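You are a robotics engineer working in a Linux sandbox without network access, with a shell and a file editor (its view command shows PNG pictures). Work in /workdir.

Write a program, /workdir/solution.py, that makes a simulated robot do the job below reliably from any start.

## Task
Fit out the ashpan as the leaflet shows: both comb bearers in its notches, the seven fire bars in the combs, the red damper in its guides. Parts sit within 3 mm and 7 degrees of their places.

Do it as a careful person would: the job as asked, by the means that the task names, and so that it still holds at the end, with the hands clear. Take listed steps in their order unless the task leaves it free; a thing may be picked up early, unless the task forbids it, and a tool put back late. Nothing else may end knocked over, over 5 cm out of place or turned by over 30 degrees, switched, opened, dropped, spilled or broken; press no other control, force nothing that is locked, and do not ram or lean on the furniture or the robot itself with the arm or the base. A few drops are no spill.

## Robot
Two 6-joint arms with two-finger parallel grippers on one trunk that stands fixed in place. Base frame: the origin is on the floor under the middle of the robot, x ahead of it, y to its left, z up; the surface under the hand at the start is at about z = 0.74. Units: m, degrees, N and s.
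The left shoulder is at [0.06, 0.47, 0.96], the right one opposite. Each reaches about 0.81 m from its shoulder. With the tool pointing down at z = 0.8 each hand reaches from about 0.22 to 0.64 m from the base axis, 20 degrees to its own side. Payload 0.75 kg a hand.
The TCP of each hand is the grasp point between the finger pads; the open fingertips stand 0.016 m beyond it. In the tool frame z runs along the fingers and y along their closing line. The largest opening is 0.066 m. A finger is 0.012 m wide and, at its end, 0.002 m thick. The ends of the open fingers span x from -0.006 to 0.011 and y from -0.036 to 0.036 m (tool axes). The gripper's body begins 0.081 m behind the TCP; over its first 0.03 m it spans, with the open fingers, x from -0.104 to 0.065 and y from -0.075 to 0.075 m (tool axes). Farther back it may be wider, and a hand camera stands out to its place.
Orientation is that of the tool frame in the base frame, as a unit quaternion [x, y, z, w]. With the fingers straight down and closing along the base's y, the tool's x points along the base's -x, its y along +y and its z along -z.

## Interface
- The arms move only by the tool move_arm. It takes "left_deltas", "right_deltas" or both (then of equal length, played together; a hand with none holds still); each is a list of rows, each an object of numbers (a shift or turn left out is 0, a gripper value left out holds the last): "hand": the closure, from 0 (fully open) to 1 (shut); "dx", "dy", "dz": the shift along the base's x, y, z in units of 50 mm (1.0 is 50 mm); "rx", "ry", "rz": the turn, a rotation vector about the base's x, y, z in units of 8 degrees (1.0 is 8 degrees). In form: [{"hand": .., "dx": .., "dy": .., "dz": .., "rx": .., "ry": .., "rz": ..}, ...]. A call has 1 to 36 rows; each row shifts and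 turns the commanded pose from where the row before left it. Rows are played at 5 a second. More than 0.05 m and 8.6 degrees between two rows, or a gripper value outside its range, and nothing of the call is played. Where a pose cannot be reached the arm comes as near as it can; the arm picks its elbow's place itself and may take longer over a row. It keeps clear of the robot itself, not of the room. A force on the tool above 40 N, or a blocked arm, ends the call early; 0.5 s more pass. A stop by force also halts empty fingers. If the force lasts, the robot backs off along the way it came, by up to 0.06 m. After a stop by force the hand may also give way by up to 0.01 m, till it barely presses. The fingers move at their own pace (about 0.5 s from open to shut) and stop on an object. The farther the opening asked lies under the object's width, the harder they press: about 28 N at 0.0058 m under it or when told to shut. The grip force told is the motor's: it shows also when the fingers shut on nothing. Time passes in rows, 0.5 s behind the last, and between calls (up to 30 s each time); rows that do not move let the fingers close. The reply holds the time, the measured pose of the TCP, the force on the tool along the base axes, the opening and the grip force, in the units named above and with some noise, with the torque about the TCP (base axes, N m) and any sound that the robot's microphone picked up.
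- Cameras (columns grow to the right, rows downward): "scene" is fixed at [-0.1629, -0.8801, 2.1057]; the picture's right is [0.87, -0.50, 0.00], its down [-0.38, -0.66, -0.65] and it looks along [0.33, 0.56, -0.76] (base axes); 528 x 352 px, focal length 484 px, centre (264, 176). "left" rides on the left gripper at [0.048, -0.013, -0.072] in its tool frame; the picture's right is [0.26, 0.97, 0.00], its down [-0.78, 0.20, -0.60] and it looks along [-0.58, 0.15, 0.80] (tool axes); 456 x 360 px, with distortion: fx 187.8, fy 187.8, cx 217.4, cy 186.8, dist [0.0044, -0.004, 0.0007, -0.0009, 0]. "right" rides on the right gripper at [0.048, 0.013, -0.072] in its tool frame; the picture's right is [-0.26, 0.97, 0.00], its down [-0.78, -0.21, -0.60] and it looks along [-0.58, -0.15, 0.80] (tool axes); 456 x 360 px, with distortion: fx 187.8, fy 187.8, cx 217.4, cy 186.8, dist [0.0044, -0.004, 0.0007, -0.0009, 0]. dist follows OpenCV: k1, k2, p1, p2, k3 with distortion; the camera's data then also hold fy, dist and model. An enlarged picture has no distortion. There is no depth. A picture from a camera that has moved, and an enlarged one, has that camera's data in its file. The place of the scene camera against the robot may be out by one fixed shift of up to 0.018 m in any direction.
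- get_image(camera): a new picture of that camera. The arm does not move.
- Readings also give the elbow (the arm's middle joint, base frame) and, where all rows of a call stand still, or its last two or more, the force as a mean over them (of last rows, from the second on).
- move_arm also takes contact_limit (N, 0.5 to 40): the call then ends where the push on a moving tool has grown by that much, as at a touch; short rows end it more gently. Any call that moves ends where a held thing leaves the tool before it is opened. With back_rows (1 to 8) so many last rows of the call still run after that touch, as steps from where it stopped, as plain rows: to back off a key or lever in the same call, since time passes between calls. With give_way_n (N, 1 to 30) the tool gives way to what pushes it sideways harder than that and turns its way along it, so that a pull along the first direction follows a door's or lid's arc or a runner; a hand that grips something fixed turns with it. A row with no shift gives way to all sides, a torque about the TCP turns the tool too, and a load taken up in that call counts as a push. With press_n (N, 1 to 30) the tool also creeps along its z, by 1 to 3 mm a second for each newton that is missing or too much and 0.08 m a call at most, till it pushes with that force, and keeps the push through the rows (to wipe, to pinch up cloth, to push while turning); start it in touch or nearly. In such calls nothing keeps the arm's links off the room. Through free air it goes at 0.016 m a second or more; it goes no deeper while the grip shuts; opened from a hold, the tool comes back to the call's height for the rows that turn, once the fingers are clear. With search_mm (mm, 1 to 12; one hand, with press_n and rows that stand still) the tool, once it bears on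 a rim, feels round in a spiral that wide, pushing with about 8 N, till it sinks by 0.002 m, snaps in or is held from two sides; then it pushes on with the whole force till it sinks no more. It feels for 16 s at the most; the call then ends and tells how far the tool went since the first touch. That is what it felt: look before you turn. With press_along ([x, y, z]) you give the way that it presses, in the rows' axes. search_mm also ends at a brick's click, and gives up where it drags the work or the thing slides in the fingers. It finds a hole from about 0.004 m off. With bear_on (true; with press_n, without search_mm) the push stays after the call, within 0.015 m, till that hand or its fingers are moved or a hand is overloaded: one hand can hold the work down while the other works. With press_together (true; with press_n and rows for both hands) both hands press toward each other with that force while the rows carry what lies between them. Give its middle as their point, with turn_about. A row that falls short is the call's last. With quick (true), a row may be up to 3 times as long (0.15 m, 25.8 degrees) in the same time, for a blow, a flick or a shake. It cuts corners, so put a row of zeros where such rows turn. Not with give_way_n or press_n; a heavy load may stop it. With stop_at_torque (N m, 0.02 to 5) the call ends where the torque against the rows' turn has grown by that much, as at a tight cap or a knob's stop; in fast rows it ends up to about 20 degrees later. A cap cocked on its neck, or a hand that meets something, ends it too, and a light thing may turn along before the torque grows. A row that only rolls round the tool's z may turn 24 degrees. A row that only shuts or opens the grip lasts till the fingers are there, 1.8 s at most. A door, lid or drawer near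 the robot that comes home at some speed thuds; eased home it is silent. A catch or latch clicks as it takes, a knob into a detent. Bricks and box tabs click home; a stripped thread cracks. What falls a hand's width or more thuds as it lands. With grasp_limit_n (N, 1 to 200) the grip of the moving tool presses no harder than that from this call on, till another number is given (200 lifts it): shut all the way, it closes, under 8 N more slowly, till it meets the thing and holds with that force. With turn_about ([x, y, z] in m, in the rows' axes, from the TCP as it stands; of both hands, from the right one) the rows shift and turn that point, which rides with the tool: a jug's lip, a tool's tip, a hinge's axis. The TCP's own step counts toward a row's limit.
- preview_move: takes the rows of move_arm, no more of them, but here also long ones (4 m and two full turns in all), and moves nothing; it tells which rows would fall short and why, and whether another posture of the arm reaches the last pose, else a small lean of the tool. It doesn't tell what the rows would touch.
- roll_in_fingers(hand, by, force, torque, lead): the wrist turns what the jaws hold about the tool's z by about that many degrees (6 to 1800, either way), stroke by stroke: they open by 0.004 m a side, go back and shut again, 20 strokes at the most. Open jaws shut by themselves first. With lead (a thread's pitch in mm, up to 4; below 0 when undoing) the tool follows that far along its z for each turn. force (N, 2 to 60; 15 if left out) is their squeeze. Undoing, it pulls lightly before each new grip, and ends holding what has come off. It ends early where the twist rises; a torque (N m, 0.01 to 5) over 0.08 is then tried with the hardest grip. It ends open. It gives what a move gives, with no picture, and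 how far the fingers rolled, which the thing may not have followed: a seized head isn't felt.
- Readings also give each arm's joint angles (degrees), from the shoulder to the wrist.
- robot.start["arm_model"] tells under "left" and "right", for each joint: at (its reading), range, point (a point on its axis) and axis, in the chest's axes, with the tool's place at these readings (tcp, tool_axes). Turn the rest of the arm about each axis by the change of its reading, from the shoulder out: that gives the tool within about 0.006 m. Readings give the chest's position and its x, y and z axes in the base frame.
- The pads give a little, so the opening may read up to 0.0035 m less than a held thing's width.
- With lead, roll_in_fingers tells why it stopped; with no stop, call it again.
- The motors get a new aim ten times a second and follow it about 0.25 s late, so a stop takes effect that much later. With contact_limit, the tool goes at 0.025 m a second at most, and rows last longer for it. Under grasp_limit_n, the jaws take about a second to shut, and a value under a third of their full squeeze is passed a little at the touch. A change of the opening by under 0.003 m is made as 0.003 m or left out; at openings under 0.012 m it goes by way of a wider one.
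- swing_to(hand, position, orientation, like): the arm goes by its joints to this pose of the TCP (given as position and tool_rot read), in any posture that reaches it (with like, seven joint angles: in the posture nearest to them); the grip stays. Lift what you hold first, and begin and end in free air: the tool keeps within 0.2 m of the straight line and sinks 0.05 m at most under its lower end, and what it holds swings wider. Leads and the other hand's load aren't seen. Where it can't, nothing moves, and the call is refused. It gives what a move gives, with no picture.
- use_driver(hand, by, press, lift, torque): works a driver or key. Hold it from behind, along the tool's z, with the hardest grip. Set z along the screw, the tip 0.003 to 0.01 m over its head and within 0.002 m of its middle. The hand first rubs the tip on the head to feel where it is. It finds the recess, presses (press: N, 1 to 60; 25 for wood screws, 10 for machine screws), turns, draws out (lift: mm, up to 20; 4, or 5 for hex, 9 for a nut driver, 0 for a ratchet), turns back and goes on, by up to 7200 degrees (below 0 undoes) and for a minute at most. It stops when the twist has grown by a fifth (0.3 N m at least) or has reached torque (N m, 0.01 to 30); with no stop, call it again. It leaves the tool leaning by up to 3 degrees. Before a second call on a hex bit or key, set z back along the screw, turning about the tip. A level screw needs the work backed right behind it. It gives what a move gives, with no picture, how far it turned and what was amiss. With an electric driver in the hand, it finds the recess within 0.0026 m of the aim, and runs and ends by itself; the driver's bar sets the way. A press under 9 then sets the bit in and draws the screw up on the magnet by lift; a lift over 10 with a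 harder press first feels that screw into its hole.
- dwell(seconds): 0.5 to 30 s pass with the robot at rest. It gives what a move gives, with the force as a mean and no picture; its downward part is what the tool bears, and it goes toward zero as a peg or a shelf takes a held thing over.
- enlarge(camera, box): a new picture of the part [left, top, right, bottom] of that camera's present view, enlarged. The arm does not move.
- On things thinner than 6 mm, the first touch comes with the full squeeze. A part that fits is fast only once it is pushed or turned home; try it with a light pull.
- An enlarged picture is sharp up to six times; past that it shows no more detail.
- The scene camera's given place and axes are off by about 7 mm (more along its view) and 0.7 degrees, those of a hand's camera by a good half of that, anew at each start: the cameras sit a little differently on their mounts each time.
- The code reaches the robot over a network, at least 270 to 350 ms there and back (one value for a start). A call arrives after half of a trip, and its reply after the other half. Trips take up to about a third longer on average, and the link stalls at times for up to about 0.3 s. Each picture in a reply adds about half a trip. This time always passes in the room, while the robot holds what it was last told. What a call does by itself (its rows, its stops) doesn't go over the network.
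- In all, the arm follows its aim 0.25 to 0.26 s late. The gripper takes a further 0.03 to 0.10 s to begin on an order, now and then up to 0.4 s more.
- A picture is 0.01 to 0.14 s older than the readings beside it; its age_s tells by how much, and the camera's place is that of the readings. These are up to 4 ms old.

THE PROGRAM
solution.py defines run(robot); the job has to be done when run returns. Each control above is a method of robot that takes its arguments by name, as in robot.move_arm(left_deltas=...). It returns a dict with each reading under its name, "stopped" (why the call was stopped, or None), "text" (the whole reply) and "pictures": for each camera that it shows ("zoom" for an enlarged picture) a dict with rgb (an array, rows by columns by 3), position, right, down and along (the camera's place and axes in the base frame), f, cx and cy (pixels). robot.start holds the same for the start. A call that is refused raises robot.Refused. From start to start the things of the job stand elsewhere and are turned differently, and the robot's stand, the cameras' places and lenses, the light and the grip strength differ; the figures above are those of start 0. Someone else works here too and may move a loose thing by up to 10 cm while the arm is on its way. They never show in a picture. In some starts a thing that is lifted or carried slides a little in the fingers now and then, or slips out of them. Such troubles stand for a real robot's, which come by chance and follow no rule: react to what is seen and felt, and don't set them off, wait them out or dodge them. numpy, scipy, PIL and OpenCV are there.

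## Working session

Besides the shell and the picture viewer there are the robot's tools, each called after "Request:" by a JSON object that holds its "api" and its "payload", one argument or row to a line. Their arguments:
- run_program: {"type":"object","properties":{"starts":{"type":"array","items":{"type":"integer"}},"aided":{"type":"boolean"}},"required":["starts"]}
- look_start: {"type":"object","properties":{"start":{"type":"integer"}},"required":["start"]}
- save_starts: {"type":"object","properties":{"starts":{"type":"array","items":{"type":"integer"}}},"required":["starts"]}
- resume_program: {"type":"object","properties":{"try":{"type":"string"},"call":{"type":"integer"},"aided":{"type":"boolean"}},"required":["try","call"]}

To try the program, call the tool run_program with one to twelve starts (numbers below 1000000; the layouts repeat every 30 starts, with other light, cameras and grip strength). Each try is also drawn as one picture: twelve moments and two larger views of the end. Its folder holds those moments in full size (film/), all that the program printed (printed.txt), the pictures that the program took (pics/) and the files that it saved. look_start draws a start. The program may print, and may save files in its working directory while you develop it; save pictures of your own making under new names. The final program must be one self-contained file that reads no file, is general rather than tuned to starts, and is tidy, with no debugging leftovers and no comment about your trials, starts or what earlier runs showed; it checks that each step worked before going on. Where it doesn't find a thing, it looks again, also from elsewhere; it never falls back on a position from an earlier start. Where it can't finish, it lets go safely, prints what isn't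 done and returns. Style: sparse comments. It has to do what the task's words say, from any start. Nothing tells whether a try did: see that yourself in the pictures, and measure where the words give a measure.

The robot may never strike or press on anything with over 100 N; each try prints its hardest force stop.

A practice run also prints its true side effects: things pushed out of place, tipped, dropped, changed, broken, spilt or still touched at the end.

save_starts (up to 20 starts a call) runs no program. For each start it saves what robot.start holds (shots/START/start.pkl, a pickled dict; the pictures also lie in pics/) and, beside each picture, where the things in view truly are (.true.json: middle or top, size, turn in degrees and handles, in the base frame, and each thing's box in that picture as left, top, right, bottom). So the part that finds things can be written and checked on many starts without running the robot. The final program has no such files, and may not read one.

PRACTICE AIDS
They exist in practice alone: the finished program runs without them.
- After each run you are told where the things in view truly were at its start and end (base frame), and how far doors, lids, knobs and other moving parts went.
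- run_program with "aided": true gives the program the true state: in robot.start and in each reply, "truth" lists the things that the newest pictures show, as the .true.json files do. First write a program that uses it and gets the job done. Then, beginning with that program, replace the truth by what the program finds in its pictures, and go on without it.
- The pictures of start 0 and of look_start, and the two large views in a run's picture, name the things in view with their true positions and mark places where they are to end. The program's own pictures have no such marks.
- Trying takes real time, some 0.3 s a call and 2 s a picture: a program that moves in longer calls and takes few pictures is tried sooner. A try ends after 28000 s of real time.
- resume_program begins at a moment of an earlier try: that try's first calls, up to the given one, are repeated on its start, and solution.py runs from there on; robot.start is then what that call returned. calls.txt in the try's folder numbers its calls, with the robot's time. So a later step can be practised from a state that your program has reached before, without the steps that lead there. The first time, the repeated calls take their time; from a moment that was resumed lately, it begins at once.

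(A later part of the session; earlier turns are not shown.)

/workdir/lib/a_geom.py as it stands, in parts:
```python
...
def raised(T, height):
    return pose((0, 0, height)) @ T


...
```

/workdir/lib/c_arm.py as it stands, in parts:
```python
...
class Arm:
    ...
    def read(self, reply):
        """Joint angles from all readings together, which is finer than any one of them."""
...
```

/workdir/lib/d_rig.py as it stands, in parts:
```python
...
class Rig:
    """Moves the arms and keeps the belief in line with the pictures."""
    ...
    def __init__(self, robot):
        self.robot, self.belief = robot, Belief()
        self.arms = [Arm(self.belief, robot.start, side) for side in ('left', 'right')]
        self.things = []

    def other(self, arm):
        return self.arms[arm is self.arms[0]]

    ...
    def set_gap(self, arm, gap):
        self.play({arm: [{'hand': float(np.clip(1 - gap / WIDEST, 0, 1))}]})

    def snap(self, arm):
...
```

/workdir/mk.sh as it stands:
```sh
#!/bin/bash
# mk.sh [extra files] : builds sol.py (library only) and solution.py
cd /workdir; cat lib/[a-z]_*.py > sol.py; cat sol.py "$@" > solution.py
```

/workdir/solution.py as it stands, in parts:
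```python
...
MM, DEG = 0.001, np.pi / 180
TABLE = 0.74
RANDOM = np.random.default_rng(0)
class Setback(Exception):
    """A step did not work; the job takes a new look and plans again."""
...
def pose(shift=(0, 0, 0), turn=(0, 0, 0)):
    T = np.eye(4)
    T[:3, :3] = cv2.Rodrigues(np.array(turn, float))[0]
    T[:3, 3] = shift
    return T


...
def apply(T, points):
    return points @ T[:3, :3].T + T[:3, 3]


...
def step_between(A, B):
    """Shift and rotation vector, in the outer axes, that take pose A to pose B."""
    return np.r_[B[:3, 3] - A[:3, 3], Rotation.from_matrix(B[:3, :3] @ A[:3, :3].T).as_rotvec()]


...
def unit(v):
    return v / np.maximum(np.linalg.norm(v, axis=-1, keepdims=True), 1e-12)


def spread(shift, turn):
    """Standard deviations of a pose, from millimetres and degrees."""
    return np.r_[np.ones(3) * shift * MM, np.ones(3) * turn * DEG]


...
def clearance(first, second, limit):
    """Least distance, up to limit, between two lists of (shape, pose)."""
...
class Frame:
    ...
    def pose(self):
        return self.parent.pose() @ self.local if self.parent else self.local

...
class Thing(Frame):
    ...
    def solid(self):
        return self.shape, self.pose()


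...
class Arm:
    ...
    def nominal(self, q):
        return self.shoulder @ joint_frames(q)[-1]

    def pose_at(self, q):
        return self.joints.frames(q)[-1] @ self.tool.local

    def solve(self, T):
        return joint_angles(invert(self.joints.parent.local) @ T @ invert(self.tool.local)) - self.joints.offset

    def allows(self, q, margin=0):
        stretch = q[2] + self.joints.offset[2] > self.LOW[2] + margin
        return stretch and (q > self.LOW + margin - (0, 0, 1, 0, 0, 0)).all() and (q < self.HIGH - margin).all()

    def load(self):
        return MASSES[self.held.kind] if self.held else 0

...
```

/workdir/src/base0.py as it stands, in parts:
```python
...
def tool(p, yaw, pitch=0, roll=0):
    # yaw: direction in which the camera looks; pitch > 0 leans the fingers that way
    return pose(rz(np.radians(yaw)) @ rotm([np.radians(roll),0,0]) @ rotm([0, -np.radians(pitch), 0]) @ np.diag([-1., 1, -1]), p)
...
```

View /workdir/v/a.png

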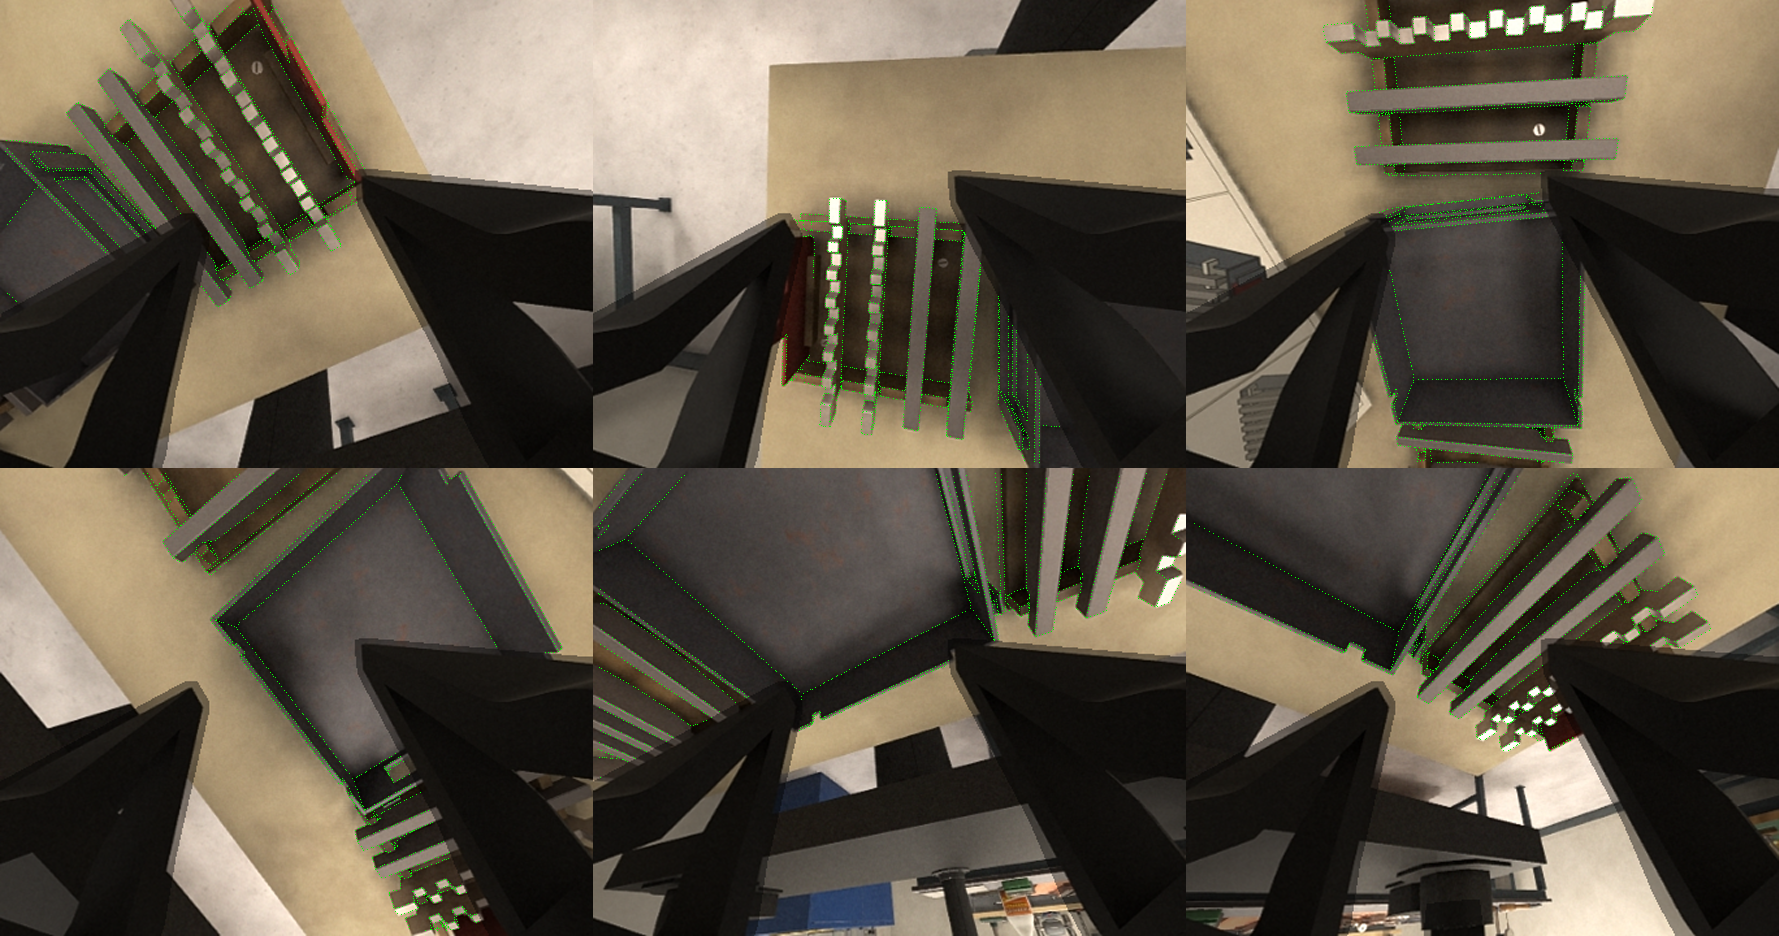

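```bash
cd /workdir && df -h . | tail -1; du -sh runs; ls runs/009_start4 runs/009_start4/pics | head -30; head -c 1200 runs/009_start4/calls.txt; cat runs/009_start4/pics/$(ls runs/009_start4/pics | grep json | tail -1)
```

```text
/dev/vda        252G  1.9G   80G   3% /
175M	runs
runs/009_start4:
calls.txt
film
film.png
log.pkl
pics
printed.txt
solution.py

runs/009_start4/pics:
000_left.json
000_left.png
000_right.json
000_right.png
000_scene.json
000_scene.png
009_zoom.json
009_zoom.png
010_zoom.json
010_zoom.png
014_zoom.json
014_zoom.png
015_zoom.json
015_zoom.png
019_zoom.json
019_zoom.png
020_zoom.json
020_zoom.png
024_zoom.json
024_zoom.png
1 1.7 s swing_to
2 5.6 s move_arm
3 7.0 s swing_to
4 11.2 s move_arm
5 13.2 s move_arm
6 14.8 s move_arm
7 15.2 s enlarge
8 15.7 s enlarge
9 19.4 s move_arm
10 20.6 s move_arm
11 20.9 s enlarge
12 21.6 s enlarge
13 27.4 s move_arm
14 28.5 s move_arm
15 29.0 s enlarge
16 29.6 s enlarge
17 31.1 s move_arm
18 32.6 s move_arm
19 33.0 s enlarge
20 33.6 s enlarge
21 36.3 s swing_to
22 40.3 s move_arm
23 46.8 s move_arm
24 50.7 s move_arm
25 51.1 s get_image
26 57.3 s move_arm
27 61.3 s move_arm
28 61.7 s get_image
29 65.8 s move_arm
30 69.9 s move_arm
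31 70.3 s get_image
32 78.8 s move_arm
33 81.1 s move_arm
34 85.4 s move_arm
35 85.8 s get_image
36 94.1 s move_arm
37 99.4 s move_arm
38 103.5 s move_arm
39 104.0 s get_image
40 112.2 s move_arm
41 117.9 s move_arm
42 122.0 s move_arm
43 122.5 s get_image
44 130.8 s move_arm
45 133.1 s move_arm
46 137.2 s move_arm
47 137.6 s get_image
48 145.6 s move_arm
49 149.7 s move_arm
50 150.1 s get_image
51 158.4 s move_arm
52 159.6 s move_arm
53 163.6 s move_arm
54 164.0 s get_image
55 166.7 s move_arm
56 170.6 s move_arm
57 171.0 s get_image
58 174.6 s move_arm
59 178.9 s move_arm
60 179.3 s get_image
61 182.3 s move_arm
62 186.5 s move_arm
63 186{"position": [0.2979, -0.1353, 0.9606], "right": [-0.7051, 0.7068, -0.0574], "down": [0.6341, 0.6647, 0.3951], "along": [0.3174, 0.2423, -0.9169], "f": 187.8, "cx": 217.4, "cy": 186.8, "fy": 187.8, "dist": [0.0044, -0.004, 0.0007, -0.0009, 0], "model": "radial", "age_s": 0.033}
```

```bash
cd /workdir && cat > lib/e_route.py <<'E'

    # ------------------------------------------------------------ keeping clear

    def room(self, arm, q, gap=None, skip=(), limit=0.03, other=True):
        """How far the arm and its load stay from the table, the known things and the other arm."""
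        solids = arm.solids(q, gap)
        if arm.held:
            solids.append((arm.held.shape, arm.pose_at(q) @ arm.held.local))
        around = [t.solid() for t in self.things if t.known and t.parent is not arm.tool and t not in skip]
        limit = clearance(solids, around, min(limit, self.open_room(solids[:5] + solids[7:])))
        return clearance(solids, self.other(arm).solids(), limit + 0.02) - 0.02 if other else limit

    def open_room(self, solids):
        """Distance to the table and to the space behind the work, where the leaflet leans."""
        x, y, z = np.vstack([apply(T, np.vstack(shape.pieces)) for shape, T in solids]).T
        back = np.full(len(x), 0.56)
        for left, right, far in self.backdrop:
            back = np.where((y > right - 0.1) & (y < left + 0.1), np.maximum(back, far + 0.04), back)
        return min((z - TABLE).min(), (back + 0.45 * (z - TABLE) - x).min())

    def route(self, arm, goal, skip=()):
        """A clear path of joint angles to the goal, or None."""
        start = arm.joints.q
        need = min(0.018, 0.8 * self.room(arm, start, skip=skip), 0.8 * self.room(arm, goal, skip=skip))
        moved = np.linalg.norm((arm.nominal(goal) - arm.nominal(start))[:3, 3]) / 0.015
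        t = np.linspace(0, 1, int(max(6, moved, np.abs(goal - start).max() / (5 * DEG))) + 1)[1:, None]
        for back, fold in ((0, 0), (5, 1), (11, 4), (20, 13), (35, 30), (55, 50)):
            hump = np.minimum(1, 3.5 * np.minimum(t, 1 - t)) * np.array([0, -back, fold, 0, back - fold, 0]) * DEG
            path = start + t * (goal - start) + hump
            if all(self.room(arm, q, skip=skip) >= need for q in RANDOM.permutation(path)):
                return path
        return None

    def go(self, arm, goal, skip=()):
        path = self.route(arm, goal, skip)
        if path is None:
            raise Setback(f'the {arm.side} arm finds no clear way')
        self.follow({arm: path})


def facing(yaw, lean):
    """Tool orientation: the camera looks toward yaw, and a positive lean turns it further down."""
    return pose(turn=(0, 0, yaw)) @ pose(turn=(0, lean + np.pi, 0))


def viewpoint(arm, spot, distance, yaw, lean):
    """Joint angles that show the spot in the part of the picture that the fingers leave free."""
    T = facing(yaw, lean)
    camera = T @ arm.camera.local
    T[:3, 3] = spot - apply(camera, distance * unit(np.array([0, -0.55, 1])))
    return arm.solve(T)
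E
sed -i 's/        self.things = \[\]/        self.things, self.backdrop = [], []/' lib/d_rig.py
cat > devlog.py <<'E'


import pickle, time, traceback
np.set_printoptions(precision=2, suppress=True, linewidth=200)
class Spy:
    def __init__(s, robot):
        s.r, s.start, s.Refused, s.log = robot, robot.start, robot.Refused, [('start', {}, robot.start)]
    def __getattr__(s, name):
        def call(**k):
            try: out = getattr(s.r, name)(**k)
            except s.r.Refused as e:
                s.log.append((name, k, ('refused', str(e)))); print('REFUSED', name, e); raise
            keep = dict(out)
            if out.get('pictures'):
                keep['pictures'] = {c: {**p, 'rgb': cv2.imencode('.png', p['rgb'], [cv2.IMWRITE_PNG_COMPRESSION, 1])[1].tobytes()} for c, p in out['pictures'].items()}
            s.log.append((name, k, keep)); return out
        return call
NOTES = []
_run = run
def run(robot):
    spy = Spy(robot)
    try: _run(spy)
    except Exception: traceback.print_exc()
    finally:
        if not getattr(robot, 'replay', False): pickle.dump((spy.log, NOTES), open('log.pkl', 'wb'))
E
cat > x_survey.py <<'E'

SURVEY = [(0.45, 0.06, 0.30, 0, 0), (0.45, 0.10, 0.26, 95, 15), (0.44, 0.17, 0.26, -100, -5), (0.54, 0.28, 0.28, -10, -12),
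          (0.40, 0.30, 0.25, 110, 20), (0.30, 0.33, 0.28, -20, 10)]
def run(robot):
    rig=Rig(robot)
    follow=rig.follow
    def spy(paths,**k):
        g={a:a.lag.gain.copy() for a in paths}
        follow(paths,**k)
        for a in paths:
            goal,way,tr=a.aim; NOTES.append(('lag',a.side,goal,way,tr,a.joints.q.copy(),g[a],0))
            print(a.side[0],(goal/DEG).round(),way.round(1),(a.joints.q-goal)/DEG,step_between(a.nominal(goal),a.nominal(a.joints.q))[:3]/MM)
    rig.follow=spy
    L,R=rig.arms
    home=np.array([10,-5,105,0,75,0])*DEG
    rig.go(L,home*L.mirror); 
    for arm in (R,L):
        for i,(x,y,d,yaw,lean) in enumerate(SURVEY):
            q=viewpoint(arm,np.array([x,y*arm.sign,TABLE+.02]),d,yaw*DEG*arm.sign,lean*DEG)
            print(arm.allows(q),arm.pose_at(q)[:3,3])
            if i==3: rig.set_gap(arm,.04)
            if i==4: rig.set_gap(arm,.066)
            rig.go(arm,q); rig.snap(arm); print('fingers',rig.last)
        rig.go(arm,home*arm.mirror)
E
./mk.sh x_survey.py devlog.py && python3 - <<'E'
import sys; sys.path.insert(0,'/workdir')
from solution import *
class R: start=pickle.load(open('/workdir/shots/4/start.pkl','rb'))
rig=Rig(R)
for a in rig.arms:
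    print(a.joints.q/DEG, step_between(a.nominal(a.joints.q),pose(R.start[a.side+'_position'],Rotation.from_quat(R.start[a.side+'_tool_rot']).as_rotvec()))/spread(1,1), (a.solve(a.pose_at(a.joints.q))-a.joints.q)/DEG)
    print(np.array(R.start['arm_model'][a.side]['axis']))
    for x,y,d,yaw,lean in SURVEY:
        q=viewpoint(a,np.array([x,y*a.sign,TABLE+.02]),d,yaw*DEG*a.sign,lean*DEG); t0=time.time()
        print(a.allows(q),q/DEG,a.pose_at(q)[:3,3],rig.room(a,q,other=False,limit=1),time.time()-t0)
E
```

```text
[-60.59  17.03  67.82   0.02  96.45 -60.32] [-0.08  0.12  0.04  0.01 -0.05  0.04] [ 0. -0.  0.  0.  0.  0.]
[[ 0.    0.   -1.  ]
 [ 0.87  0.49  0.  ]
 [ 0.    0.    0.  ]
 [ 0.87  0.49  0.  ]
 [-0.49  0.87 -0.09]
 [ 0.87  0.49 -0.  ]
 [ 0.01 -0.02  1.  ]]
False [-45.62  57.12  11.31   0.   111.57 -45.62] [0.45 0.07 0.98] 0.14439600692696686 0.00029969215393066406
True [ -34.38   22.14   84.56  -12.84   64.22 -124.7 ] [0.44 0.16 0.94] 0.1609660571238073 0.0003097057342529297
True [-35.98  25.77  75.49  -4.62  76.59  65.01] [0.44 0.17 0.95] 0.16017798685814266 0.0002684593200683594
True [-23.09  18.38  84.47   2.97  65.48 -14.04] [0.51 0.29 0.96] 0.11014579605168195 0.0003261566162109375
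True [  -7.37   -5.03  126.39  -22.85   51.45 -104.14] [0.37 0.37 0.92] 0.1647177878323256 0.00025844573974609375
True [-27.42   2.86 106.44  -1.3   80.62  -7.09] [0.35 0.32 0.96] 0.2046542187854492 0.00025177001953125
[50.11  6.94 82.99  0.08 91.31 49.79] [-0.05 -0.05  0.04 -0.01 -0.06  0.02] [ 0. -0.  0.  0. -0.  0.]
[[ 0.    0.    1.  ]
 [-0.77  0.64  0.  ]
 [ 0.    0.    0.  ]
 [-0.77  0.64  0.  ]
 [ 0.64  0.77  0.  ]
 [-0.77  0.64  0.  ]
 [-0.02 -0.02 -1.  ]]
False [ 45.64  57.13  11.31  -0.   111.56  45.64] [ 0.45 -0.07  0.98] 0.14448336416524787 0.00026679039001464844
True [ 34.35  22.18  84.5   12.84  64.25 124.68] [ 0.44 -0.16  0.94] 0.16068893361486108 0.0002532005310058594
True [ 35.99  25.72  75.57   4.62  76.56 -65.  ] [ 0.44 -0.17  0.95] 0.16044624117125228 0.0002536773681640625
True [23.12 18.39 84.45 -2.97 65.49 14.08] [ 0.51 -0.29  0.96] 0.11018238586949936 0.00024771690368652344
True [  7.35  -4.99 126.34  22.86  51.46 104.11] [ 0.37 -0.37  0.92] 0.1647071232151518 0.00028586387634277344
True [ 27.46   2.87 106.43   1.31  80.62   7.14] [ 0.34 -0.32  0.96] 0.20464358063735189 0.00025153160095214844
```

```bash
cd /workdir && sed -i 's/(0.45, 0.06, 0.30, 0, 0)/(0.44, 0.07, 0.29, -5, -16)/' x_survey.py && ./mk.sh x_survey.py devlog.py && python3 - <<'E'
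import sys; sys.path.insert(0,'/workdir')
from solution import *
class R: start=pickle.load(open('/workdir/shots/4/start.pkl','rb'))
rig=Rig(R)
a=rig.arms[0]
x,y,d,yaw,lean=SURVEY[0]
q=viewpoint(a,np.array([x,y*a.sign,TABLE+.02]),d,yaw*DEG*a.sign,lean*DEG);print(a.allows(q),q/DEG,a.pose_at(q)[:3,3])
E
```

```text
True [-54.6   24.61  74.13  12.81  71.17 -52.67] [0.39 0.08 0.97]
```

Request:
{"api": "run_program", "payload": {
  "starts": [0,18]
}}

```text
start 0: the program ran to its end; ended at 82 s after 33 calls; force stops 0; side effects: none; picture: runs/010_start0/film.png
truly, at the start (base frame, m): ashpan middle [0.384, 0.011, 0.765], turned -97.0 degrees; comb bearer middle [0.395, -0.207, 0.775], turned 0.0 degrees; comb bearer middle [0.395, -0.24, 0.775], turned 0.0 degrees; fire bar middle [0.395, 0.263, 0.764], turned 0.0 degrees; fire bar middle [0.395, 0.23, 0.764], turned 0.0 degrees; fire bar middle [0.395, 0.197, 0.764], turned 0.0 degrees; fire bar middle [0.31, 0.365, 0.754], turned 143.0 degrees; fire bar middle [0.395, 0.131, 0.764], turned 0.0 degrees; fire bar middle [0.395, -0.141, 0.764], turned 0.0 degrees; fire bar middle [0.395, -0.174, 0.764], turned 0.0 degrees; damper slide middle [0.395, -0.273, 0.782], turned 0.0 degrees
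truly, at the end (base frame, m): ashpan middle [0.384, 0.011, 0.765], turned -97.0 degrees; comb bearer middle [0.395, -0.207, 0.775], turned 0.0 degrees; comb bearer middle [0.395, -0.24, 0.775], turned 0.0 degrees; fire bar middle [0.395, 0.263, 0.764], turned 0.0 degrees; fire bar middle [0.395, 0.23, 0.764], turned 0.0 degrees; fire bar middle [0.395, 0.197, 0.764], turned 0.0 degrees; fire bar middle [0.31, 0.365, 0.754], turned 143.0 degrees; fire bar middle [0.395, 0.131, 0.764], turned 0.0 degrees; fire bar middle [0.395, -0.141, 0.764], turned 0.0 degrees; fire bar middle [0.395, -0.174, 0.764], turned 0.0 degrees; damper slide middle [0.395, -0.273, 0.782], turned 0.0 degrees; scrap tray middle [0.575, 0.57, 0.754], turned -90.0 degrees
]
fingers (np.float64(0.9664384958948192), np.float64(0.45479074874205666), 96)
True [ 0.45 -0.17  0.94]
r [ 36.  26.  76.   5.  76. -65.] [ 1.  1. -1. -1.  1. -1.] [ 0.14  0.37 -0.48 -0.09  0.03  0.01] [ 1.03  1.82 -0.67]
fingers (np.float64(0.9247311827956989), np.float64(0.2944960115219973), 96)
True [ 0.51 -0.29  0.96]
r [23. 18. 85. -3. 65. 14.] [-1. -1.  1. -1. -1.  1.] [-0.21  0.13 -0.22 -0.15 -0.22 -0.06] [ 2.47 -1.39  0.32]
fingers (np.float64(1.0), np.float64(0.12536843658983035), 96)
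True [ 0.37 -0.37  0.92]
r [  8.  -5. 127.  23.  51. 104.] [-1. -1.  1.  1. -1.  1.] [-0.01 -0.25  0.05  0.08  0.13  0.17] [-0.55  0.19  1.15]
fingers (np.float64(0.946236559139785), np.float64(0.029681082360441775), 96)
True [ 0.34 -0.32  0.96]
r [ 27.   3. 107.   1.  80.   7.] [ 1.  1. -1. -1.  1. -1.] [-0.11  0.23  0.05 -0.19  0.18 -0.36] [-0.19 -1.52 -1.41]
fingers (np.float64(0.6905451339896637), np.float64(0.0886174050610948), 96)
r [ 10.  -5. 105.   0.  75.   0.] [-1. -1. -1. -1. -1. -1.] [ 0.01 -0.3   0.12  0.   -0.13 -0.1 ] [-0.36  0.04  1.24]
True [0.39 0.08 0.97]
l [-55.  25.  74.  13.  71. -53.] [-1.  1. -1.  1. -1. -1.] [-0.15  0.27  0.01 -0.04 -0.01  0.07] [-1.13 -0.98 -2.49]
fingers (np.float64(0.989247311827957), np.float64(4.580584140843671), 96)
True [0.44 0.16 0.94]
l [ -35.   22.   83.  -13.   66. -126.] [ 1. -1.  1. -1. -1. -1.] [-0.12 -0.07  0.3  -0.04  0.13 -0.15] [-2.24  0.1  -1.08]
fingers (np.float64(0.9266094334692582), np.float64(0.12672898236737037), 97)
True [0.45 0.18 0.95]
l [-35.  25.  76.  -5.  77.  66.] [-0.1  1.  -1.   1.   1.   1. ] [ 0.03  0.3  -0.51 -0.08 -0.02  0.18] [ 1.9  -1.35  0.17]
fingers (np.float64(0.8238970416972379), np.float64(0.1311896682408085), 97)
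True [0.5  0.29 0.97]
l [-23.  17.  86.   3.  65. -14.] [ 1. -1.  1.  1. -1. -1.] [ 0.07  0.21 -0.45  0.06  0.1   0.28] [ 1.91 -0.    0.82]
fingers (np.float64(0.9565988022784115), np.float64(0.06535712565816784), 97)
True [0.37 0.36 0.93]
l [  -8.   -5.  125.  -22.   53. -106.] [ 1. -1.  1. -1. -1. -1.] [ 0.08 -0.27  0.17  0.09  0.04 -0.02] [-0.85  0.76  0.54]
fingers (np.float64(0.9090909090909091), np.float64(0.021551186790742114), 97)
True [0.34 0.32 0.97]
l [-28.   1. 107.  -1.  82.  -7.] [-1.  1. -1.  1.  1.  1.] [ 0.12  0.14  0.2   0.2   0.09 -0.09] [-0.52  1.82 -1.6 ]
fingers (np.float64(0.8061551042864541), np.float64(0.05887846659760363), 97)
l [-10.  -5. 105.   0.  75.   0.] [ 1. -1. -1.  1. -1.  1.] [-0.2  -0.11 -0.01 -0.11 -0.15 -0.13] [ 0.18 -1.61  0.76]

start 18: the program ran to its end; ended at 82 s after 33 calls; force stops 0; side effects: none; picture: runs/010_start18/film.png
truly, at the start (base frame, m): ashpan middle [0.576, -0.008, 0.765], turned 5.0 degrees; comb bearer middle [0.445, -0.207, 0.775], turned 0.0 degrees; comb bearer middle [0.445, -0.24, 0.775], turned 0.0 degrees; fire bar middle [0.377, 0.294, 0.744], turned 179.0 degrees; fire bar middle [0.445, 0.23, 0.764], turned 0.0 degrees; fire bar middle [0.445, 0.197, 0.764], turned 0.0 degrees; fire bar middle [0.445, 0.164, 0.764], turned 0.0 degrees; fire bar middle [0.445, 0.131, 0.764], turned 0.0 degrees; fire bar middle [0.445, -0.141, 0.764], turned 0.0 degrees; fire bar middle [0.445, -0.174, 0.764], turned 0.0 degrees; damper slide middle [0.445, -0.273, 0.782], turned 0.0 degrees
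truly, at the end (base frame, m): ashpan middle [0.576, -0.008, 0.765], turned 5.0 degrees; comb bearer middle [0.445, -0.207, 0.775], turned 0.0 degrees; comb bearer middle [0.445, -0.24, 0.775], turned 0.0 degrees; fire bar middle [0.377, 0.294, 0.744], turned 179.0 degrees; fire bar middle [0.445, 0.23, 0.764], turned 0.0 degrees; fire bar middle [0.445, 0.197, 0.764], turned 0.0 degrees; fire bar middle [0.445, 0.164, 0.764], turned 0.0 degrees; fire bar middle [0.445, 0.131, 0.764], turned 0.0 degrees; fire bar middle [0.445, -0.141, 0.764], turned 0.0 degrees; fire bar middle [0.445, -0.174, 0.764], turned 0.0 degrees; damper slide middle [0.445, -0.273, 0.782], turned 0.0 degrees; scrap tray middle [0.625, 0.57, 0.754], turned -90.0 degrees
0.18 -1.25 -0.82]
fingers (np.float64(0.9080716990621316), np.float64(0.499345998095744), 96)
True [ 0.44 -0.17  0.95]
r [ 36.  25.  75.   5.  77. -65.] [ 1.  1. -1. -1.  1. -1.] [ 0.03  0.31 -0.32 -0.05 -0.16 -0.09] [ 1.5   1.19 -0.87]
fingers (np.float64(0.9030119729576414), np.float64(0.06456266132415005), 96)
True [ 0.51 -0.29  0.97]
r [23. 18. 83. -3. 66. 14.] [-1. -1.  1. -1. -1.  1.] [-0.12 -0.   -0.15 -0.12  0.47 -0.06] [-0.3  -1.69  0.6 ]
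fingers (np.float64(1.0), np.float64(0.2248809615822235), 96)
True [ 0.37 -0.37  0.92]
r [  7.  -5. 126.  23.  52. 104.] [-1. -1.  1.  1. -1.  1.] [-0.29 -0.05 -0.25  0.11  0.07 -0.18] [ 1.79 -1.1   1.62]
fingers (np.float64(0.9247311827956989), np.float64(0.06295971470554251), 96)
True [ 0.35 -0.31  0.96]
r [ 28.   3. 105.   1.  82.   7.] [ 1.  1. -1. -1.  1. -1.] [ 0.11  0.25  0.19 -0.25  0.27  0.33] [-1.57 -1.05 -2.08]
fingers (np.float64(0.8440860215053764), np.float64(0.019323051347490454), 96)
r [ 10.  -5. 105.   0.  75.   0.] [-1. -1. -1. -1. -1. -1.] [ 0.33 -0.19 -0.2  -0.03 -0.25 -0.17] [1.18 2.15 2.33]
True [0.39 0.08 0.97]
l [-55.  25.  74.  13.  71. -53.] [-1.  1. -1.  1. -1. -1.] [-0.01  0.51 -0.51  0.19  0.17  0.17] [ 1.4  -1.   -1.57]
fingers (np.float64(0.9124584818168008), np.float64(4.624089988626479), 96)
True [0.44 0.16 0.93]
l [ -34.   22.   86.  -13.   63. -124.] [ 1. -1.  1. -1. -1. -1.] [ 0.24 -0.24  0.41 -0.05 -0.34  0.03] [ 0.63  2.   -0.  ]
fingers (np.float64(0.8778428429615337), np.float64(0.19886105739400287), 96)
True [0.44 0.17 0.94]
l [-37.  26.  76.  -5.  76.  65.] [-1.  1. -1.  1.  1.  1.] [-0.08 -0.21  0.37 -0.09  0.05  0.28] [-2.09  0.26 -0.14]
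fingers (np.float64(0.956989247311828), np.float64(0.23807345642025007), 96)
True [0.52 0.29 0.96]
l [-23.  20.  84.   3.  65. -14.] [ 1. -1.  1.  1. -1. -1.] [ 0.04 -0.08  0.02  0.03 -0.21 -0.34] [0.73 0.16 0.7 ]
fingers (np.float64(0.9675675675675676), np.float64(0.02841184119031971), 95)
True [0.37 0.37 0.91]
l [  -7.   -4.  127.  -23.   50. -103.] [ 1. -1.  1. -1. -1. -1.] [ 0.2  -0.09 -0.3  -0.12  0.28  0.05] [1.34 0.44 2.03]
fingers (np.float64(0.978494623655914), np.float64(0.08544876697643952), 96)
True [0.35 0.31 0.95]
l [-28.   4. 107.  -1.  79.  -7.] [-1.  1. -1.  1.  1.  1.] [-0.14  0.26  0.08  0.09  0.08  0.06] [-0.89 -0.06 -1.79]
fingers (np.float64(0.8709677419354839), np.float64(0.08890350420640065), 96)
l [-10.  -5. 105.   0.  75.   0.] [ 1. -1. -1.  1. -1.  1.] [-0.16 -0.18  0.5   0.02 -0.26 -0.08] [-1.6  -0.6  -1.56]
```

```bash
cd /workdir && cat >> lib/e_route.py <<'E'


def straight(arm, goal):
    """Joint angles that take the tool to the pose along a straight line."""
    start = arm.tool.pose()
    step = step_between(start, goal)
    n = int(np.linalg.norm(step[:3]) / (4 * MM)) + 1
    return [arm.solve(pose(start[:3, 3] + t * step[:3], t * step[3:]) @ pose(-start[:3, 3]) @ start)
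            for t in np.arange(1, n + 1) / n]
E
cat > x_servo.py <<'E'

def run(robot):
    rig=Rig(robot)
    follow=rig.follow
    def spy(paths,**k):
        g={a:a.lag.gain.copy() for a in paths}; q0={a:a.joints.q.copy() for a in paths}
        follow(paths,**k)
        for a in paths:
            goal,way,tr=a.aim; NOTES.append(('lag',a.side,goal,way,tr,a.joints.q.copy(),g[a],0,q0[a]))
            print(a.side[0],(goal-q0[a])/DEG,way.round(1),'err',(a.joints.q-goal)/DEG,step_between(a.nominal(goal),a.nominal(a.joints.q))[:3]/MM)
    rig.follow=spy
    L,R=rig.arms
    home=np.array([10,-5,105,0,75,0])*DEG
    rig.go(L,home*L.mirror)
    for p,yaw,lean in (((.44,-.02,.89),180,25),((.42,-.2,.89),170,20),((.40,0,.89),-90,30),((.35,-.1,.89),0,0)):
        T=facing(yaw*DEG,lean*DEG); T[:3,3]=p; q=R.solve(T); print('POSE',q/DEG,R.allows(q))
        if not R.allows(q): continue
        rig.go(R,q)
        for dz in (0,0,-.03,-.03,-.04,-.04,-.05,-.05,0,-.04,-.04,-.055):
            rig.follow({R:straight(R,raised(T,dz))},pace=.007)
        q0=R.joints.q.copy(); rig.read(robot.dwell(seconds=5)); print('creep',(R.joints.q-q0)/DEG,step_between(R.nominal(q0),R.nominal(R.joints.q))[:3]/MM)
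        rig.follow({R:straight(R,T)},pace=.015)
E
./mk.sh x_servo.py devlog.py
```

```text
(no output)
```

Request:
{"api": "run_program", "payload": {
  "starts": [0]
}}

```text
start 0: the program ran to its end; ended at 176 s after 64 calls; force stops 0; side effects: none; picture: runs/011_start0/film.png
truly, at the start (base frame, m): ashpan middle [0.384, 0.011, 0.765], turned -97.0 degrees; comb bearer middle [0.395, -0.207, 0.775], turned 0.0 degrees; comb bearer middle [0.395, -0.24, 0.775], turned 0.0 degrees; fire bar middle [0.395, 0.263, 0.764], turned 0.0 degrees; fire bar middle [0.395, 0.23, 0.764], turned 0.0 degrees; fire bar middle [0.395, 0.197, 0.764], turned 0.0 degrees; fire bar middle [0.31, 0.365, 0.754], turned 143.0 degrees; fire bar middle [0.395, 0.131, 0.764], turned 0.0 degrees; fire bar middle [0.395, -0.141, 0.764], turned 0.0 degrees; fire bar middle [0.395, -0.174, 0.764], turned 0.0 degrees; damper slide middle [0.395, -0.273, 0.782], turned 0.0 degrees
truly, at the end (base frame, m): ashpan middle [0.384, 0.011, 0.765], turned -97.0 degrees; comb bearer middle [0.395, -0.207, 0.775], turned 0.0 degrees; comb bearer middle [0.395, -0.24, 0.775], turned 0.0 degrees; fire bar middle [0.395, 0.263, 0.764], turned 0.0 degrees; fire bar middle [0.395, 0.23, 0.764], turned 0.0 degrees; fire bar middle [0.395, 0.197, 0.764], turned 0.0 degrees; fire bar middle [0.31, 0.365, 0.754], turned 143.0 degrees; fire bar middle [0.395, 0.131, 0.764], turned 0.0 degrees; fire bar middle [0.395, -0.141, 0.764], turned 0.0 degrees; fire bar middle [0.395, -0.174, 0.764], turned 0.0 degrees; damper slide middle [0.395, -0.273, 0.782], turned 0.0 degrees; scrap tray middle [0.575, 0.57, 0.754], turned -90.0 degrees
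  -1. ] err [ 0.07 -0.02 -0.38  0.    0.36  0.08] [-0.23  1.42  2.22]
r [-0.07  0.02  0.38 -0.   -0.36 -0.08] [-1.   0.3  1.  -0.2 -1.  -1. ] err [ 0.06 -0.02 -0.09 -0.12  0.29 -0.1 ] [-0.88  0.07  0.36]
r [-0.06  1.43  0.65  1.15 -2.01 -1.32] [-0.6  1.   1.   1.  -1.  -1. ] err [ 0.05 -0.11 -0.14 -0.   -0.1  -0.08] [0.54 1.2  2.01]
creep [-0.01 -0.02  0.06  0.   -0.02 -0.01] [-0.04 -0.23 -0.1 ]
r [-0.04 -4.59 -2.77 -3.48  6.8   5.08] [-0.4 -1.  -1.  -1.   1.   1. ] err [-0.    0.06 -0.22 -0.31 -0.29  0.22] [1.99 0.6  0.71]
POSE [51.9  27.21 84.14 -0.   68.64 51.9 ] True
r [  4.5   -8.09   8.69 -26.23  19.7  -71.73] [ 1. -1.  1. -1.  1. -1.] err [ 0.11 -0.01  0.26  0.12 -0.   -0.08] [-1.9  -0.31 -1.21]
r [-0.11  0.01 -0.26 -0.12  0.    0.08] [-1.   0.1 -1.  -1.   0.1  1. ] err [ 0.1  -0.    0.23  0.   -0.28 -0.17] [-0.81  0.31 -1.09]
r [-0.1   0.   -0.23 -0.    0.28  0.17] [-1.   0.1 -1.  -0.2  1.   1. ] err [ 0.09 -0.02  0.09 -0.24  0.01  0.13] [-0.27 -0.44 -0.32]
r [-0.09  2.36  2.15  0.24 -4.6  -0.13] [-0.6  1.   1.   1.  -1.  -1. ] err [-0.02 -0.07  0.12 -0.42 -0.14  0.12] [ 1.1  -0.96  0.  ]
r [ 0.02  0.07 -0.12  0.42  0.14 -0.12] [ 0.5  0.9 -1.   1.   1.  -1. ] err [-0.01  0.05 -0.03 -0.19  0.02 -0.08] [ 0.54 -0.43 -0.33]
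r [ 0.01  0.81  0.64  0.19 -1.5   0.08] [ 0.2  1.   1.   1.  -1.   1. ] err [-0.   -0.08  0.2   0.12 -0.26 -0.19] [-0.35  0.15 -0.26]
r [ 0.    0.08 -0.2  -0.12  0.26  0.19] [ 0.  1. -1. -1.  1.  1.] err [-0.01 -0.01  0.13 -0.09 -0.13  0.12] [ 0.11 -0.46 -0.5 ]
r [ 0.01  0.92  0.41  0.09 -1.33 -0.12] [ 0.1  1.   1.   1.  -1.  -1. ] err [-0.02  0.11 -0.23  0.19  0.11  0.  ] [0.13 0.88 0.13]
r [ 0.02 -0.11  0.23 -0.19 -0.11 -0.  ] [ 0.4 -1.   1.  -1.  -1.  -0.2] err [-0.01 -0.04 -0.1  -0.24  0.02 -0.11] [ 1.02 -0.01  0.79]
r [ 0.01 -4.09 -3.3   0.24  7.51  0.11] [ 0.  -1.  -1.   1.   1.   0.8] err [-0.05 -0.12  0.31 -0.1  -0.37 -0.07] [ 0.43 -0.6  -0.53]
r [ 0.05  3.33  2.55  0.1  -5.7   0.07] [ 0.2  1.   1.   0.9 -1.   0.4] err [-0.05 -0.13  0.23  0.2  -0.02 -0.22] [-0.85 -0.71 -0.03]
r [ 0.05  0.13 -0.23 -0.2   0.02  0.22] [ 1.   1.  -1.  -1.   0.6  1. ] err [-0.01  0.06 -0.1  -0.02 -0.05 -0.21] [ 0.56  0.43 -0.02]
r [ 0.01  1.32  0.9   0.02 -2.13  0.21] [ 0.1  1.   1.   0.3 -1.   1. ] err [-0.   -0.05  0.05 -0.11  0.05  0.12] [ 0.09 -0.5   0.23]
creep [-0.   -0.04  0.02 -0.01 -0.09  0.  ] [0.17 0.19 0.25]
r [ 0.01 -4.5  -3.72  0.12  8.29 -0.13] [ 0. -1. -1.  1.  1. -1.] err [-0.03 -0.1   0.21 -0.   -0.19  0.13] [ 0.03 -0.42 -0.19]
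```

```bash
cd /workdir && cat runs/011_start0/printed.txt
```

```text
l [ 40.58 -14.73  23.8    0.08 -15.25  50.42] [ 1.  -1.   1.   0.5 -1.   1. ] err [ 0.07 -0.23  0.05  0.06 -0.07  0.05] [-0.08  0.67  1.15]
POSE [  56.7    42.35   61.13  -23.12   64.09 -115.37] True
r [  14.89   29.37  -26.71  -23.12  -16.53 -156.96] [ 1.  1. -1. -1. -1. -1.] err [-0.04  0.07  0.14 -0.05  0.13  0.01] [-0.12 -1.3  -1.52]
r [ 0.04 -0.07 -0.14  0.05 -0.13 -0.01] [ 1.  -0.9 -1.   1.  -1.  -0.3] err [ 0.25  0.06 -0.49 -0.17 -0.23  0.1 ] [-0.08  3.87  2.62]
r [-0.25 -0.06  0.49  0.17  0.23 -0.1 ] [-1.  -0.8  1.   1.   1.  -1. ] err [-0.09  0.06  0.19  0.33  0.17 -0.15] [-0.88 -1.45 -2.21]
r [ 0.09  1.89  2.13 -1.23 -4.08  2.08] [ 0.7  1.   1.  -1.  -1.   1. ] err [ 0.01  0.19 -0.23 -0.14  0.08  0.26] [ 0.57  0.27 -0.53]
r [-0.01 -0.19  0.23  0.14 -0.08 -0.26] [-0.3 -1.   1.   1.  -1.  -1. ] err [ 0.02 -0.01  0.09  0.13 -0.1  -0.04] [-0.57  0.23 -0.52]
r [-0.02  0.76  0.51 -0.46 -1.13  0.68] [-0.2  1.   1.  -1.  -1.   1. ] err [ 0.    0.07  0.06  0.16  0.2  -0.2 ] [-0.89 -0.77 -1.31]
r [-0.   -0.07 -0.06 -0.16 -0.2   0.2 ] [-0.1 -0.9 -1.  -1.  -1.   1. ] err [-0.01  0.03 -0.13 -0.02 -0.38  0.02] [0.96 1.59 0.75]
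r [ 0.01  0.77  0.65 -0.32 -0.82  0.62] [ 0.2  1.   1.  -1.  -1.   1. ] err [ 0.01 -0.28  0.4  -0.21 -0.19  0.44] [-0.14 -0.7   0.92]
r [-0.01  0.28 -0.4   0.21  0.19 -0.44] [-0.4  1.  -1.   1.   1.  -1. ] err [ 0.02  0.06 -0.03  0.    0.53  0.19] [-0.79 -1.53 -0.73]
r [-0.02 -3.55 -3.41  1.56  5.81 -3.4 ] [-0.1 -1.  -1.   1.   1.  -1. ] err [-0.02  0.18 -0.26 -0.05 -0.01  0.08] [ 0.78  0.63 -0.19]
r [ 0.02  2.52  3.19 -1.18 -5.14  2.49] [ 0.1  1.   1.  -1.  -1.   1. ] err [ 0.02  0.02 -0.22  0.17 -0.01 -0.31] [0.   1.22 0.85]
r [-0.02 -0.02  0.22 -0.17  0.01  0.31] [-0.5 -0.3  1.  -1.   0.5  1. ] err [ 0.01  0.01 -0.01  0.14  0.31 -0.11] [-0.77 -0.75 -0.37]
r [-0.01  1.2   0.76 -0.64 -2.08  1.07] [-0.1  1.   1.  -1.  -1.   1. ] err [ 0.01  0.36 -0.56  0.04  0.19 -0.17] [ 0.75  1.2  -0.62]
creep [-0.   -0.03  0.02  0.03  0.08 -0.01] [-0.15 -0.23  0.17]
r [-0.01 -4.23 -3.13  1.67  6.66 -3.35] [-0. -1. -1.  1.  1. -1.] err [-0.03 -0.03  0.48 -0.17 -0.55  0.36] [ 0.25 -0.4  -1.99]
POSE [  43.91   17.33  102.77  -21.22   49.79 -113.73] True
r [-12.77 -24.99  41.17   2.08 -13.76   1.27] [-1. -1.  1.  1. -1.  1.] err [ 0.04 -0.34  0.17  0.17 -0.21  0.16] [-0.57  0.74  1.73]
r [-0.04  0.34 -0.17 -0.17  0.21 -0.16] [-1.  1. -1. -1.  1. -1.] err [-0.29  0.12  0.12  0.14  0.08 -0.78] [ 0.29 -2.46 -1.7 ]
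r [ 0.29 -0.12 -0.12 -0.14 -0.08  0.78] [ 1. -1. -1. -1. -1.  1.] err [ 0.04  0.01  0.02 -0.26 -0.13 -0.25] [0.48 0.2  0.13]
r [-0.04  3.02  1.91 -1.45 -4.47  2.77] [-0.3  1.   1.  -1.  -1.   1. ] err [ 0.07  0.06  0.06 -0.37  0.18  0.52] [-0.24 -0.88 -0.53]
r [-0.07 -0.06 -0.06  0.37 -0.18 -0.52] [-1.  -0.8 -1.   1.  -1.  -1. ] err [ 0.09  0.01 -0.04  0.26  0.07 -0.19] [-0.9   0.87 -0.1 ]
r [-0.09  1.09  0.56 -0.91 -1.56  1.1 ] [-1.  1.  1. -1. -1.  1.] err [ 0.08  0.02 -0.19 -0.29  0.06  0.11] [0.95 0.81 1.01]
r [-0.08 -0.02  0.19  0.29 -0.06 -0.11] [-1.  -0.2  1.   1.  -1.  -1. ] err [ 0.06 -0.01  0.21  0.22  0.19  0.  ] [-1.96 -0.86 -1.17]
r [-0.06  1.15  0.25 -0.91 -1.65  0.95] [-0.8  1.   1.  -1.  -1.   1. ] err [ 0.04  0.02  0.02  0.01  0.04 -0.17] [-0.38  0.01 -0.28]
r [-0.04 -0.02 -0.02 -0.01 -0.04  0.17] [-1.  -0.3 -0.4 -0.2 -1.   1. ] err [-0.12 -0.   -0.24  0.1  -0.07 -0.07] [1.61 0.61 1.1 ]
r [ 0.12 -5.27 -2.67  2.96  7.61 -4.33] [ 0.6 -1.  -1.   1.   1.  -1. ] err [ 0.09 -0.01 -0.    0.02 -0.22  0.03] [-0.03  1.25  0.18]
r [-0.09  4.14  2.45 -2.38 -5.86  3.41] [-0.5  1.   1.  -1.  -1.   1. ] err [ 0.01 -0.11  0.12  0.13  0.01  0.02] [-0.75 -0.23  0.14]
r [-0.01  0.11 -0.12 -0.13 -0.01 -0.02] [-0.3  1.  -1.  -1.  -0.5 -0.6] err [ 0.01 -0.    0.06  0.19  0.1  -0.11] [-0.86 -0.25 -0.46]
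r [-0.01  1.73  0.61 -1.25 -2.29  1.55] [-0.1  1.   1.  -1.  -1.   1. ] err [ 0.02 -0.05 -0.09 -0.17  0.34  0.13] [ 0.2  -0.65  0.79]
creep [ 0.    0.01 -0.11  0.03  0.1   0.02] [0.3  0.26 0.41]
r [-0.02 -5.82 -2.91  3.57  7.84 -5.04] [-0.2 -1.  -1.   1.   1.  -1. ] err [-0.03 -0.07  0.07  0.14  0.09 -0.08] [-0.54 -0.52 -0.01]
POSE [ 47.4   35.24  75.67  26.54  49.23 123.41] True
r [  3.53  17.98 -27.17  47.62  -0.64 237.22] [ 1.   1.  -1.   1.  -0.8  1. ] err [ 0.19 -0.1  -0.13 -0.67 -0.08  0.3 ] [0.18 0.5  1.1 ]
r [-0.19  0.1   0.13  0.67  0.08 -0.3 ] [-1.  1.  1.  1.  1. -1.] err [-0.2   0.08  0.08 -0.05 -0.15 -0.03] [ 1.82 -1.41 -1.21]
r [ 0.2  -0.08 -0.08  0.05  0.15  0.03] [ 1.  -1.  -1.   1.   1.   0.9] err [-0.18  0.09 -0.29 -0.06 -0.17 -0.22] [2.92 0.08 1.02]
r [ 0.18  2.33  2.11  1.86 -3.6  -2.44] [ 1.  1.  1.  1. -1. -1.] err [-0.05 -0.05 -0.12  0.05 -0.08 -0.15] [1.11 0.43 1.36]
r [ 0.05  0.05  0.12 -0.05  0.08  0.15] [ 1.   0.6  1.  -1.   1.   1. ] err [-0.04 -0.01 -0.03 -0.36  0.38  0.16] [-0.19 -1.42 -0.48]
r [ 0.04  0.9   0.49  1.02 -1.57 -1.08] [ 0.7  1.   1.   1.  -1.  -1. ] err [-0.01  0.02 -0.12 -0.08 -0.33 -0.03] [1.56 0.71 0.66]
r [ 0.01 -0.02  0.12  0.08  0.33  0.03] [ 0.2 -0.3  1.   1.   1.   0.9] err [-0.02 -0.01  0.32  0.2   0.18  0.  ] [-1.75 -1.24 -1.71]
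r [ 0.02  0.94  0.08  0.48 -1.33 -0.95] [ 0.3  1.   0.9  1.  -1.  -1. ] err [ 0.01  0.12 -0.07 -0.19 -0.02  0.21] [ 0.28 -0.17 -0.97]
r [-0.01 -0.12  0.07  0.19  0.02 -0.21] [-0.3 -1.   1.   1.   0.7 -1. ] err [ 0.   -0.    0.11  0.24 -0.35  0.13] [ 0.39  0.52 -0.06]
r [-0.   -4.24 -2.79 -3.37  6.46  4.39] [-0. -1. -1. -1.  1.  1.] err [-0.04  0.09  0.17  0.14 -0.09 -0.2 ] [-0.21 -0.54 -1.69]
r [ 0.04  3.22  2.12  2.32 -4.86 -3.37] [ 0.2  1.   1.   1.  -1.  -1. ] err [ 0.07 -0.02 -0.38  0.    0.36  0.08] [-0.23  1.42  2.22]
r [-0.07  0.02  0.38 -0.   -0.36 -0.08] [-1.   0.3  1.  -0.2 -1.  -1. ] err [ 0.06 -0.02 -0.09 -0.12  0.29 -0.1 ] [-0.88  0.07  0.36]
r [-0.06  1.43  0.65  1.15 -2.01 -1.32] [-0.6  1.   1.   1.  -1.  -1. ] err [ 0.05 -0.11 -0.14 -0.   -0.1  -0.08] [0.54 1.2  2.01]
creep [-0.01 -0.02  0.06  0.   -0.02 -0.01] [-0.04 -0.23 -0.1 ]
r [-0.04 -4.59 -2.77 -3.48  6.8   5.08] [-0.4 -1.  -1.  -1.   1.   1. ] err [-0.    0.06 -0.22 -0.31 -0.29  0.22] [1.99 0.6  0.71]
POSE [51.9  27.21 84.14 -0.   68.64 51.9 ] True
r [  4.5   -8.09   8.69 -26.23  19.7  -71.73] [ 1. -1.  1. -1.  1. -1.] err [ 0.11 -0.01  0.26  0.12 -0.   -0.08] [-1.9  -0.31 -1.21]
r [-0.11  0.01 -0.26 -0.12  0.    0.08] [-1.   0.1 -1.  -1.   0.1  1. ] err [ 0.1  -0.    0.23  0.   -0.28 -0.17] [-0.81  0.31 -1.09]
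r [-0.1   0.   -0.23 -0.    0.28  0.17] [-1.   0.1 -1.  -0.2  1.   1. ] err [ 0.09 -0.02  0.09 -0.24  0.01  0.13] [-0.27 -0.44 -0.32]
r [-0.09  2.36  2.15  0.24 -4.6  -0.13] [-0.6  1.   1.   1.  -1.  -1. ] err [-0.02 -0.07  0.12 -0.42 -0.14  0.12] [ 1.1  -0.96  0.  ]
r [ 0.02  0.07 -0.12  0.42  0.14 -0.12] [ 0.5  0.9 -1.   1.   1.  -1. ] err [-0.01  0.05 -0.03 -0.19  0.02 -0.08] [ 0.54 -0.43 -0.33]
r [ 0.01  0.81  0.64  0.19 -1.5   0.08] [ 0.2  1.   1.   1.  -1.   1. ] err [-0.   -0.08  0.2   0.12 -0.26 -0.19] [-0.35  0.15 -0.26]
r [ 0.    0.08 -0.2  -0.12  0.26  0.19] [ 0.  1. -1. -1.  1.  1.] err [-0.01 -0.01  0.13 -0.09 -0.13  0.12] [ 0.11 -0.46 -0.5 ]
r [ 0.01  0.92  0.41  0.09 -1.33 -0.12] [ 0.1  1.   1.   1.  -1.  -1. ] err [-0.02  0.11 -0.23  0.19  0.11  0.  ] [0.13 0.88 0.13]
r [ 0.02 -0.11  0.23 -0.19 -0.11 -0.  ] [ 0.4 -1.   1.  -1.  -1.  -0.2] err [-0.01 -0.04 -0.1  -0.24  0.02 -0.11] [ 1.02 -0.01  0.79]
r [ 0.01 -4.09 -3.3   0.24  7.51  0.11] [ 0.  -1.  -1.   1.   1.   0.8] err [-0.05 -0.12  0.31 -0.1  -0.37 -0.07] [ 0.43 -0.6  -0.53]
r [ 0.05  3.33  2.55  0.1  -5.7   0.07] [ 0.2  1.   1.   0.9 -1.   0.4] err [-0.05 -0.13  0.23  0.2  -0.02 -0.22] [-0.85 -0.71 -0.03]
r [ 0.05  0.13 -0.23 -0.2   0.02  0.22] [ 1.   1.  -1.  -1.   0.6  1. ] err [-0.01  0.06 -0.1  -0.02 -0.05 -0.21] [ 0.56  0.43 -0.02]
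r [ 0.01  1.32  0.9   0.02 -2.13  0.21] [ 0.1  1.   1.   0.3 -1.   1. ] err [-0.   -0.05  0.05 -0.11  0.05  0.12] [ 0.09 -0.5   0.23]
creep [-0.   -0.04  0.02 -0.01 -0.09  0.  ] [0.17 0.19 0.25]
r [ 0.01 -4.5  -3.72  0.12  8.29 -0.13] [ 0. -1. -1.  1.  1. -1.] err [-0.03 -0.1   0.21 -0.   -0.19  0.13] [ 0.03 -0.42 -0.19]
```

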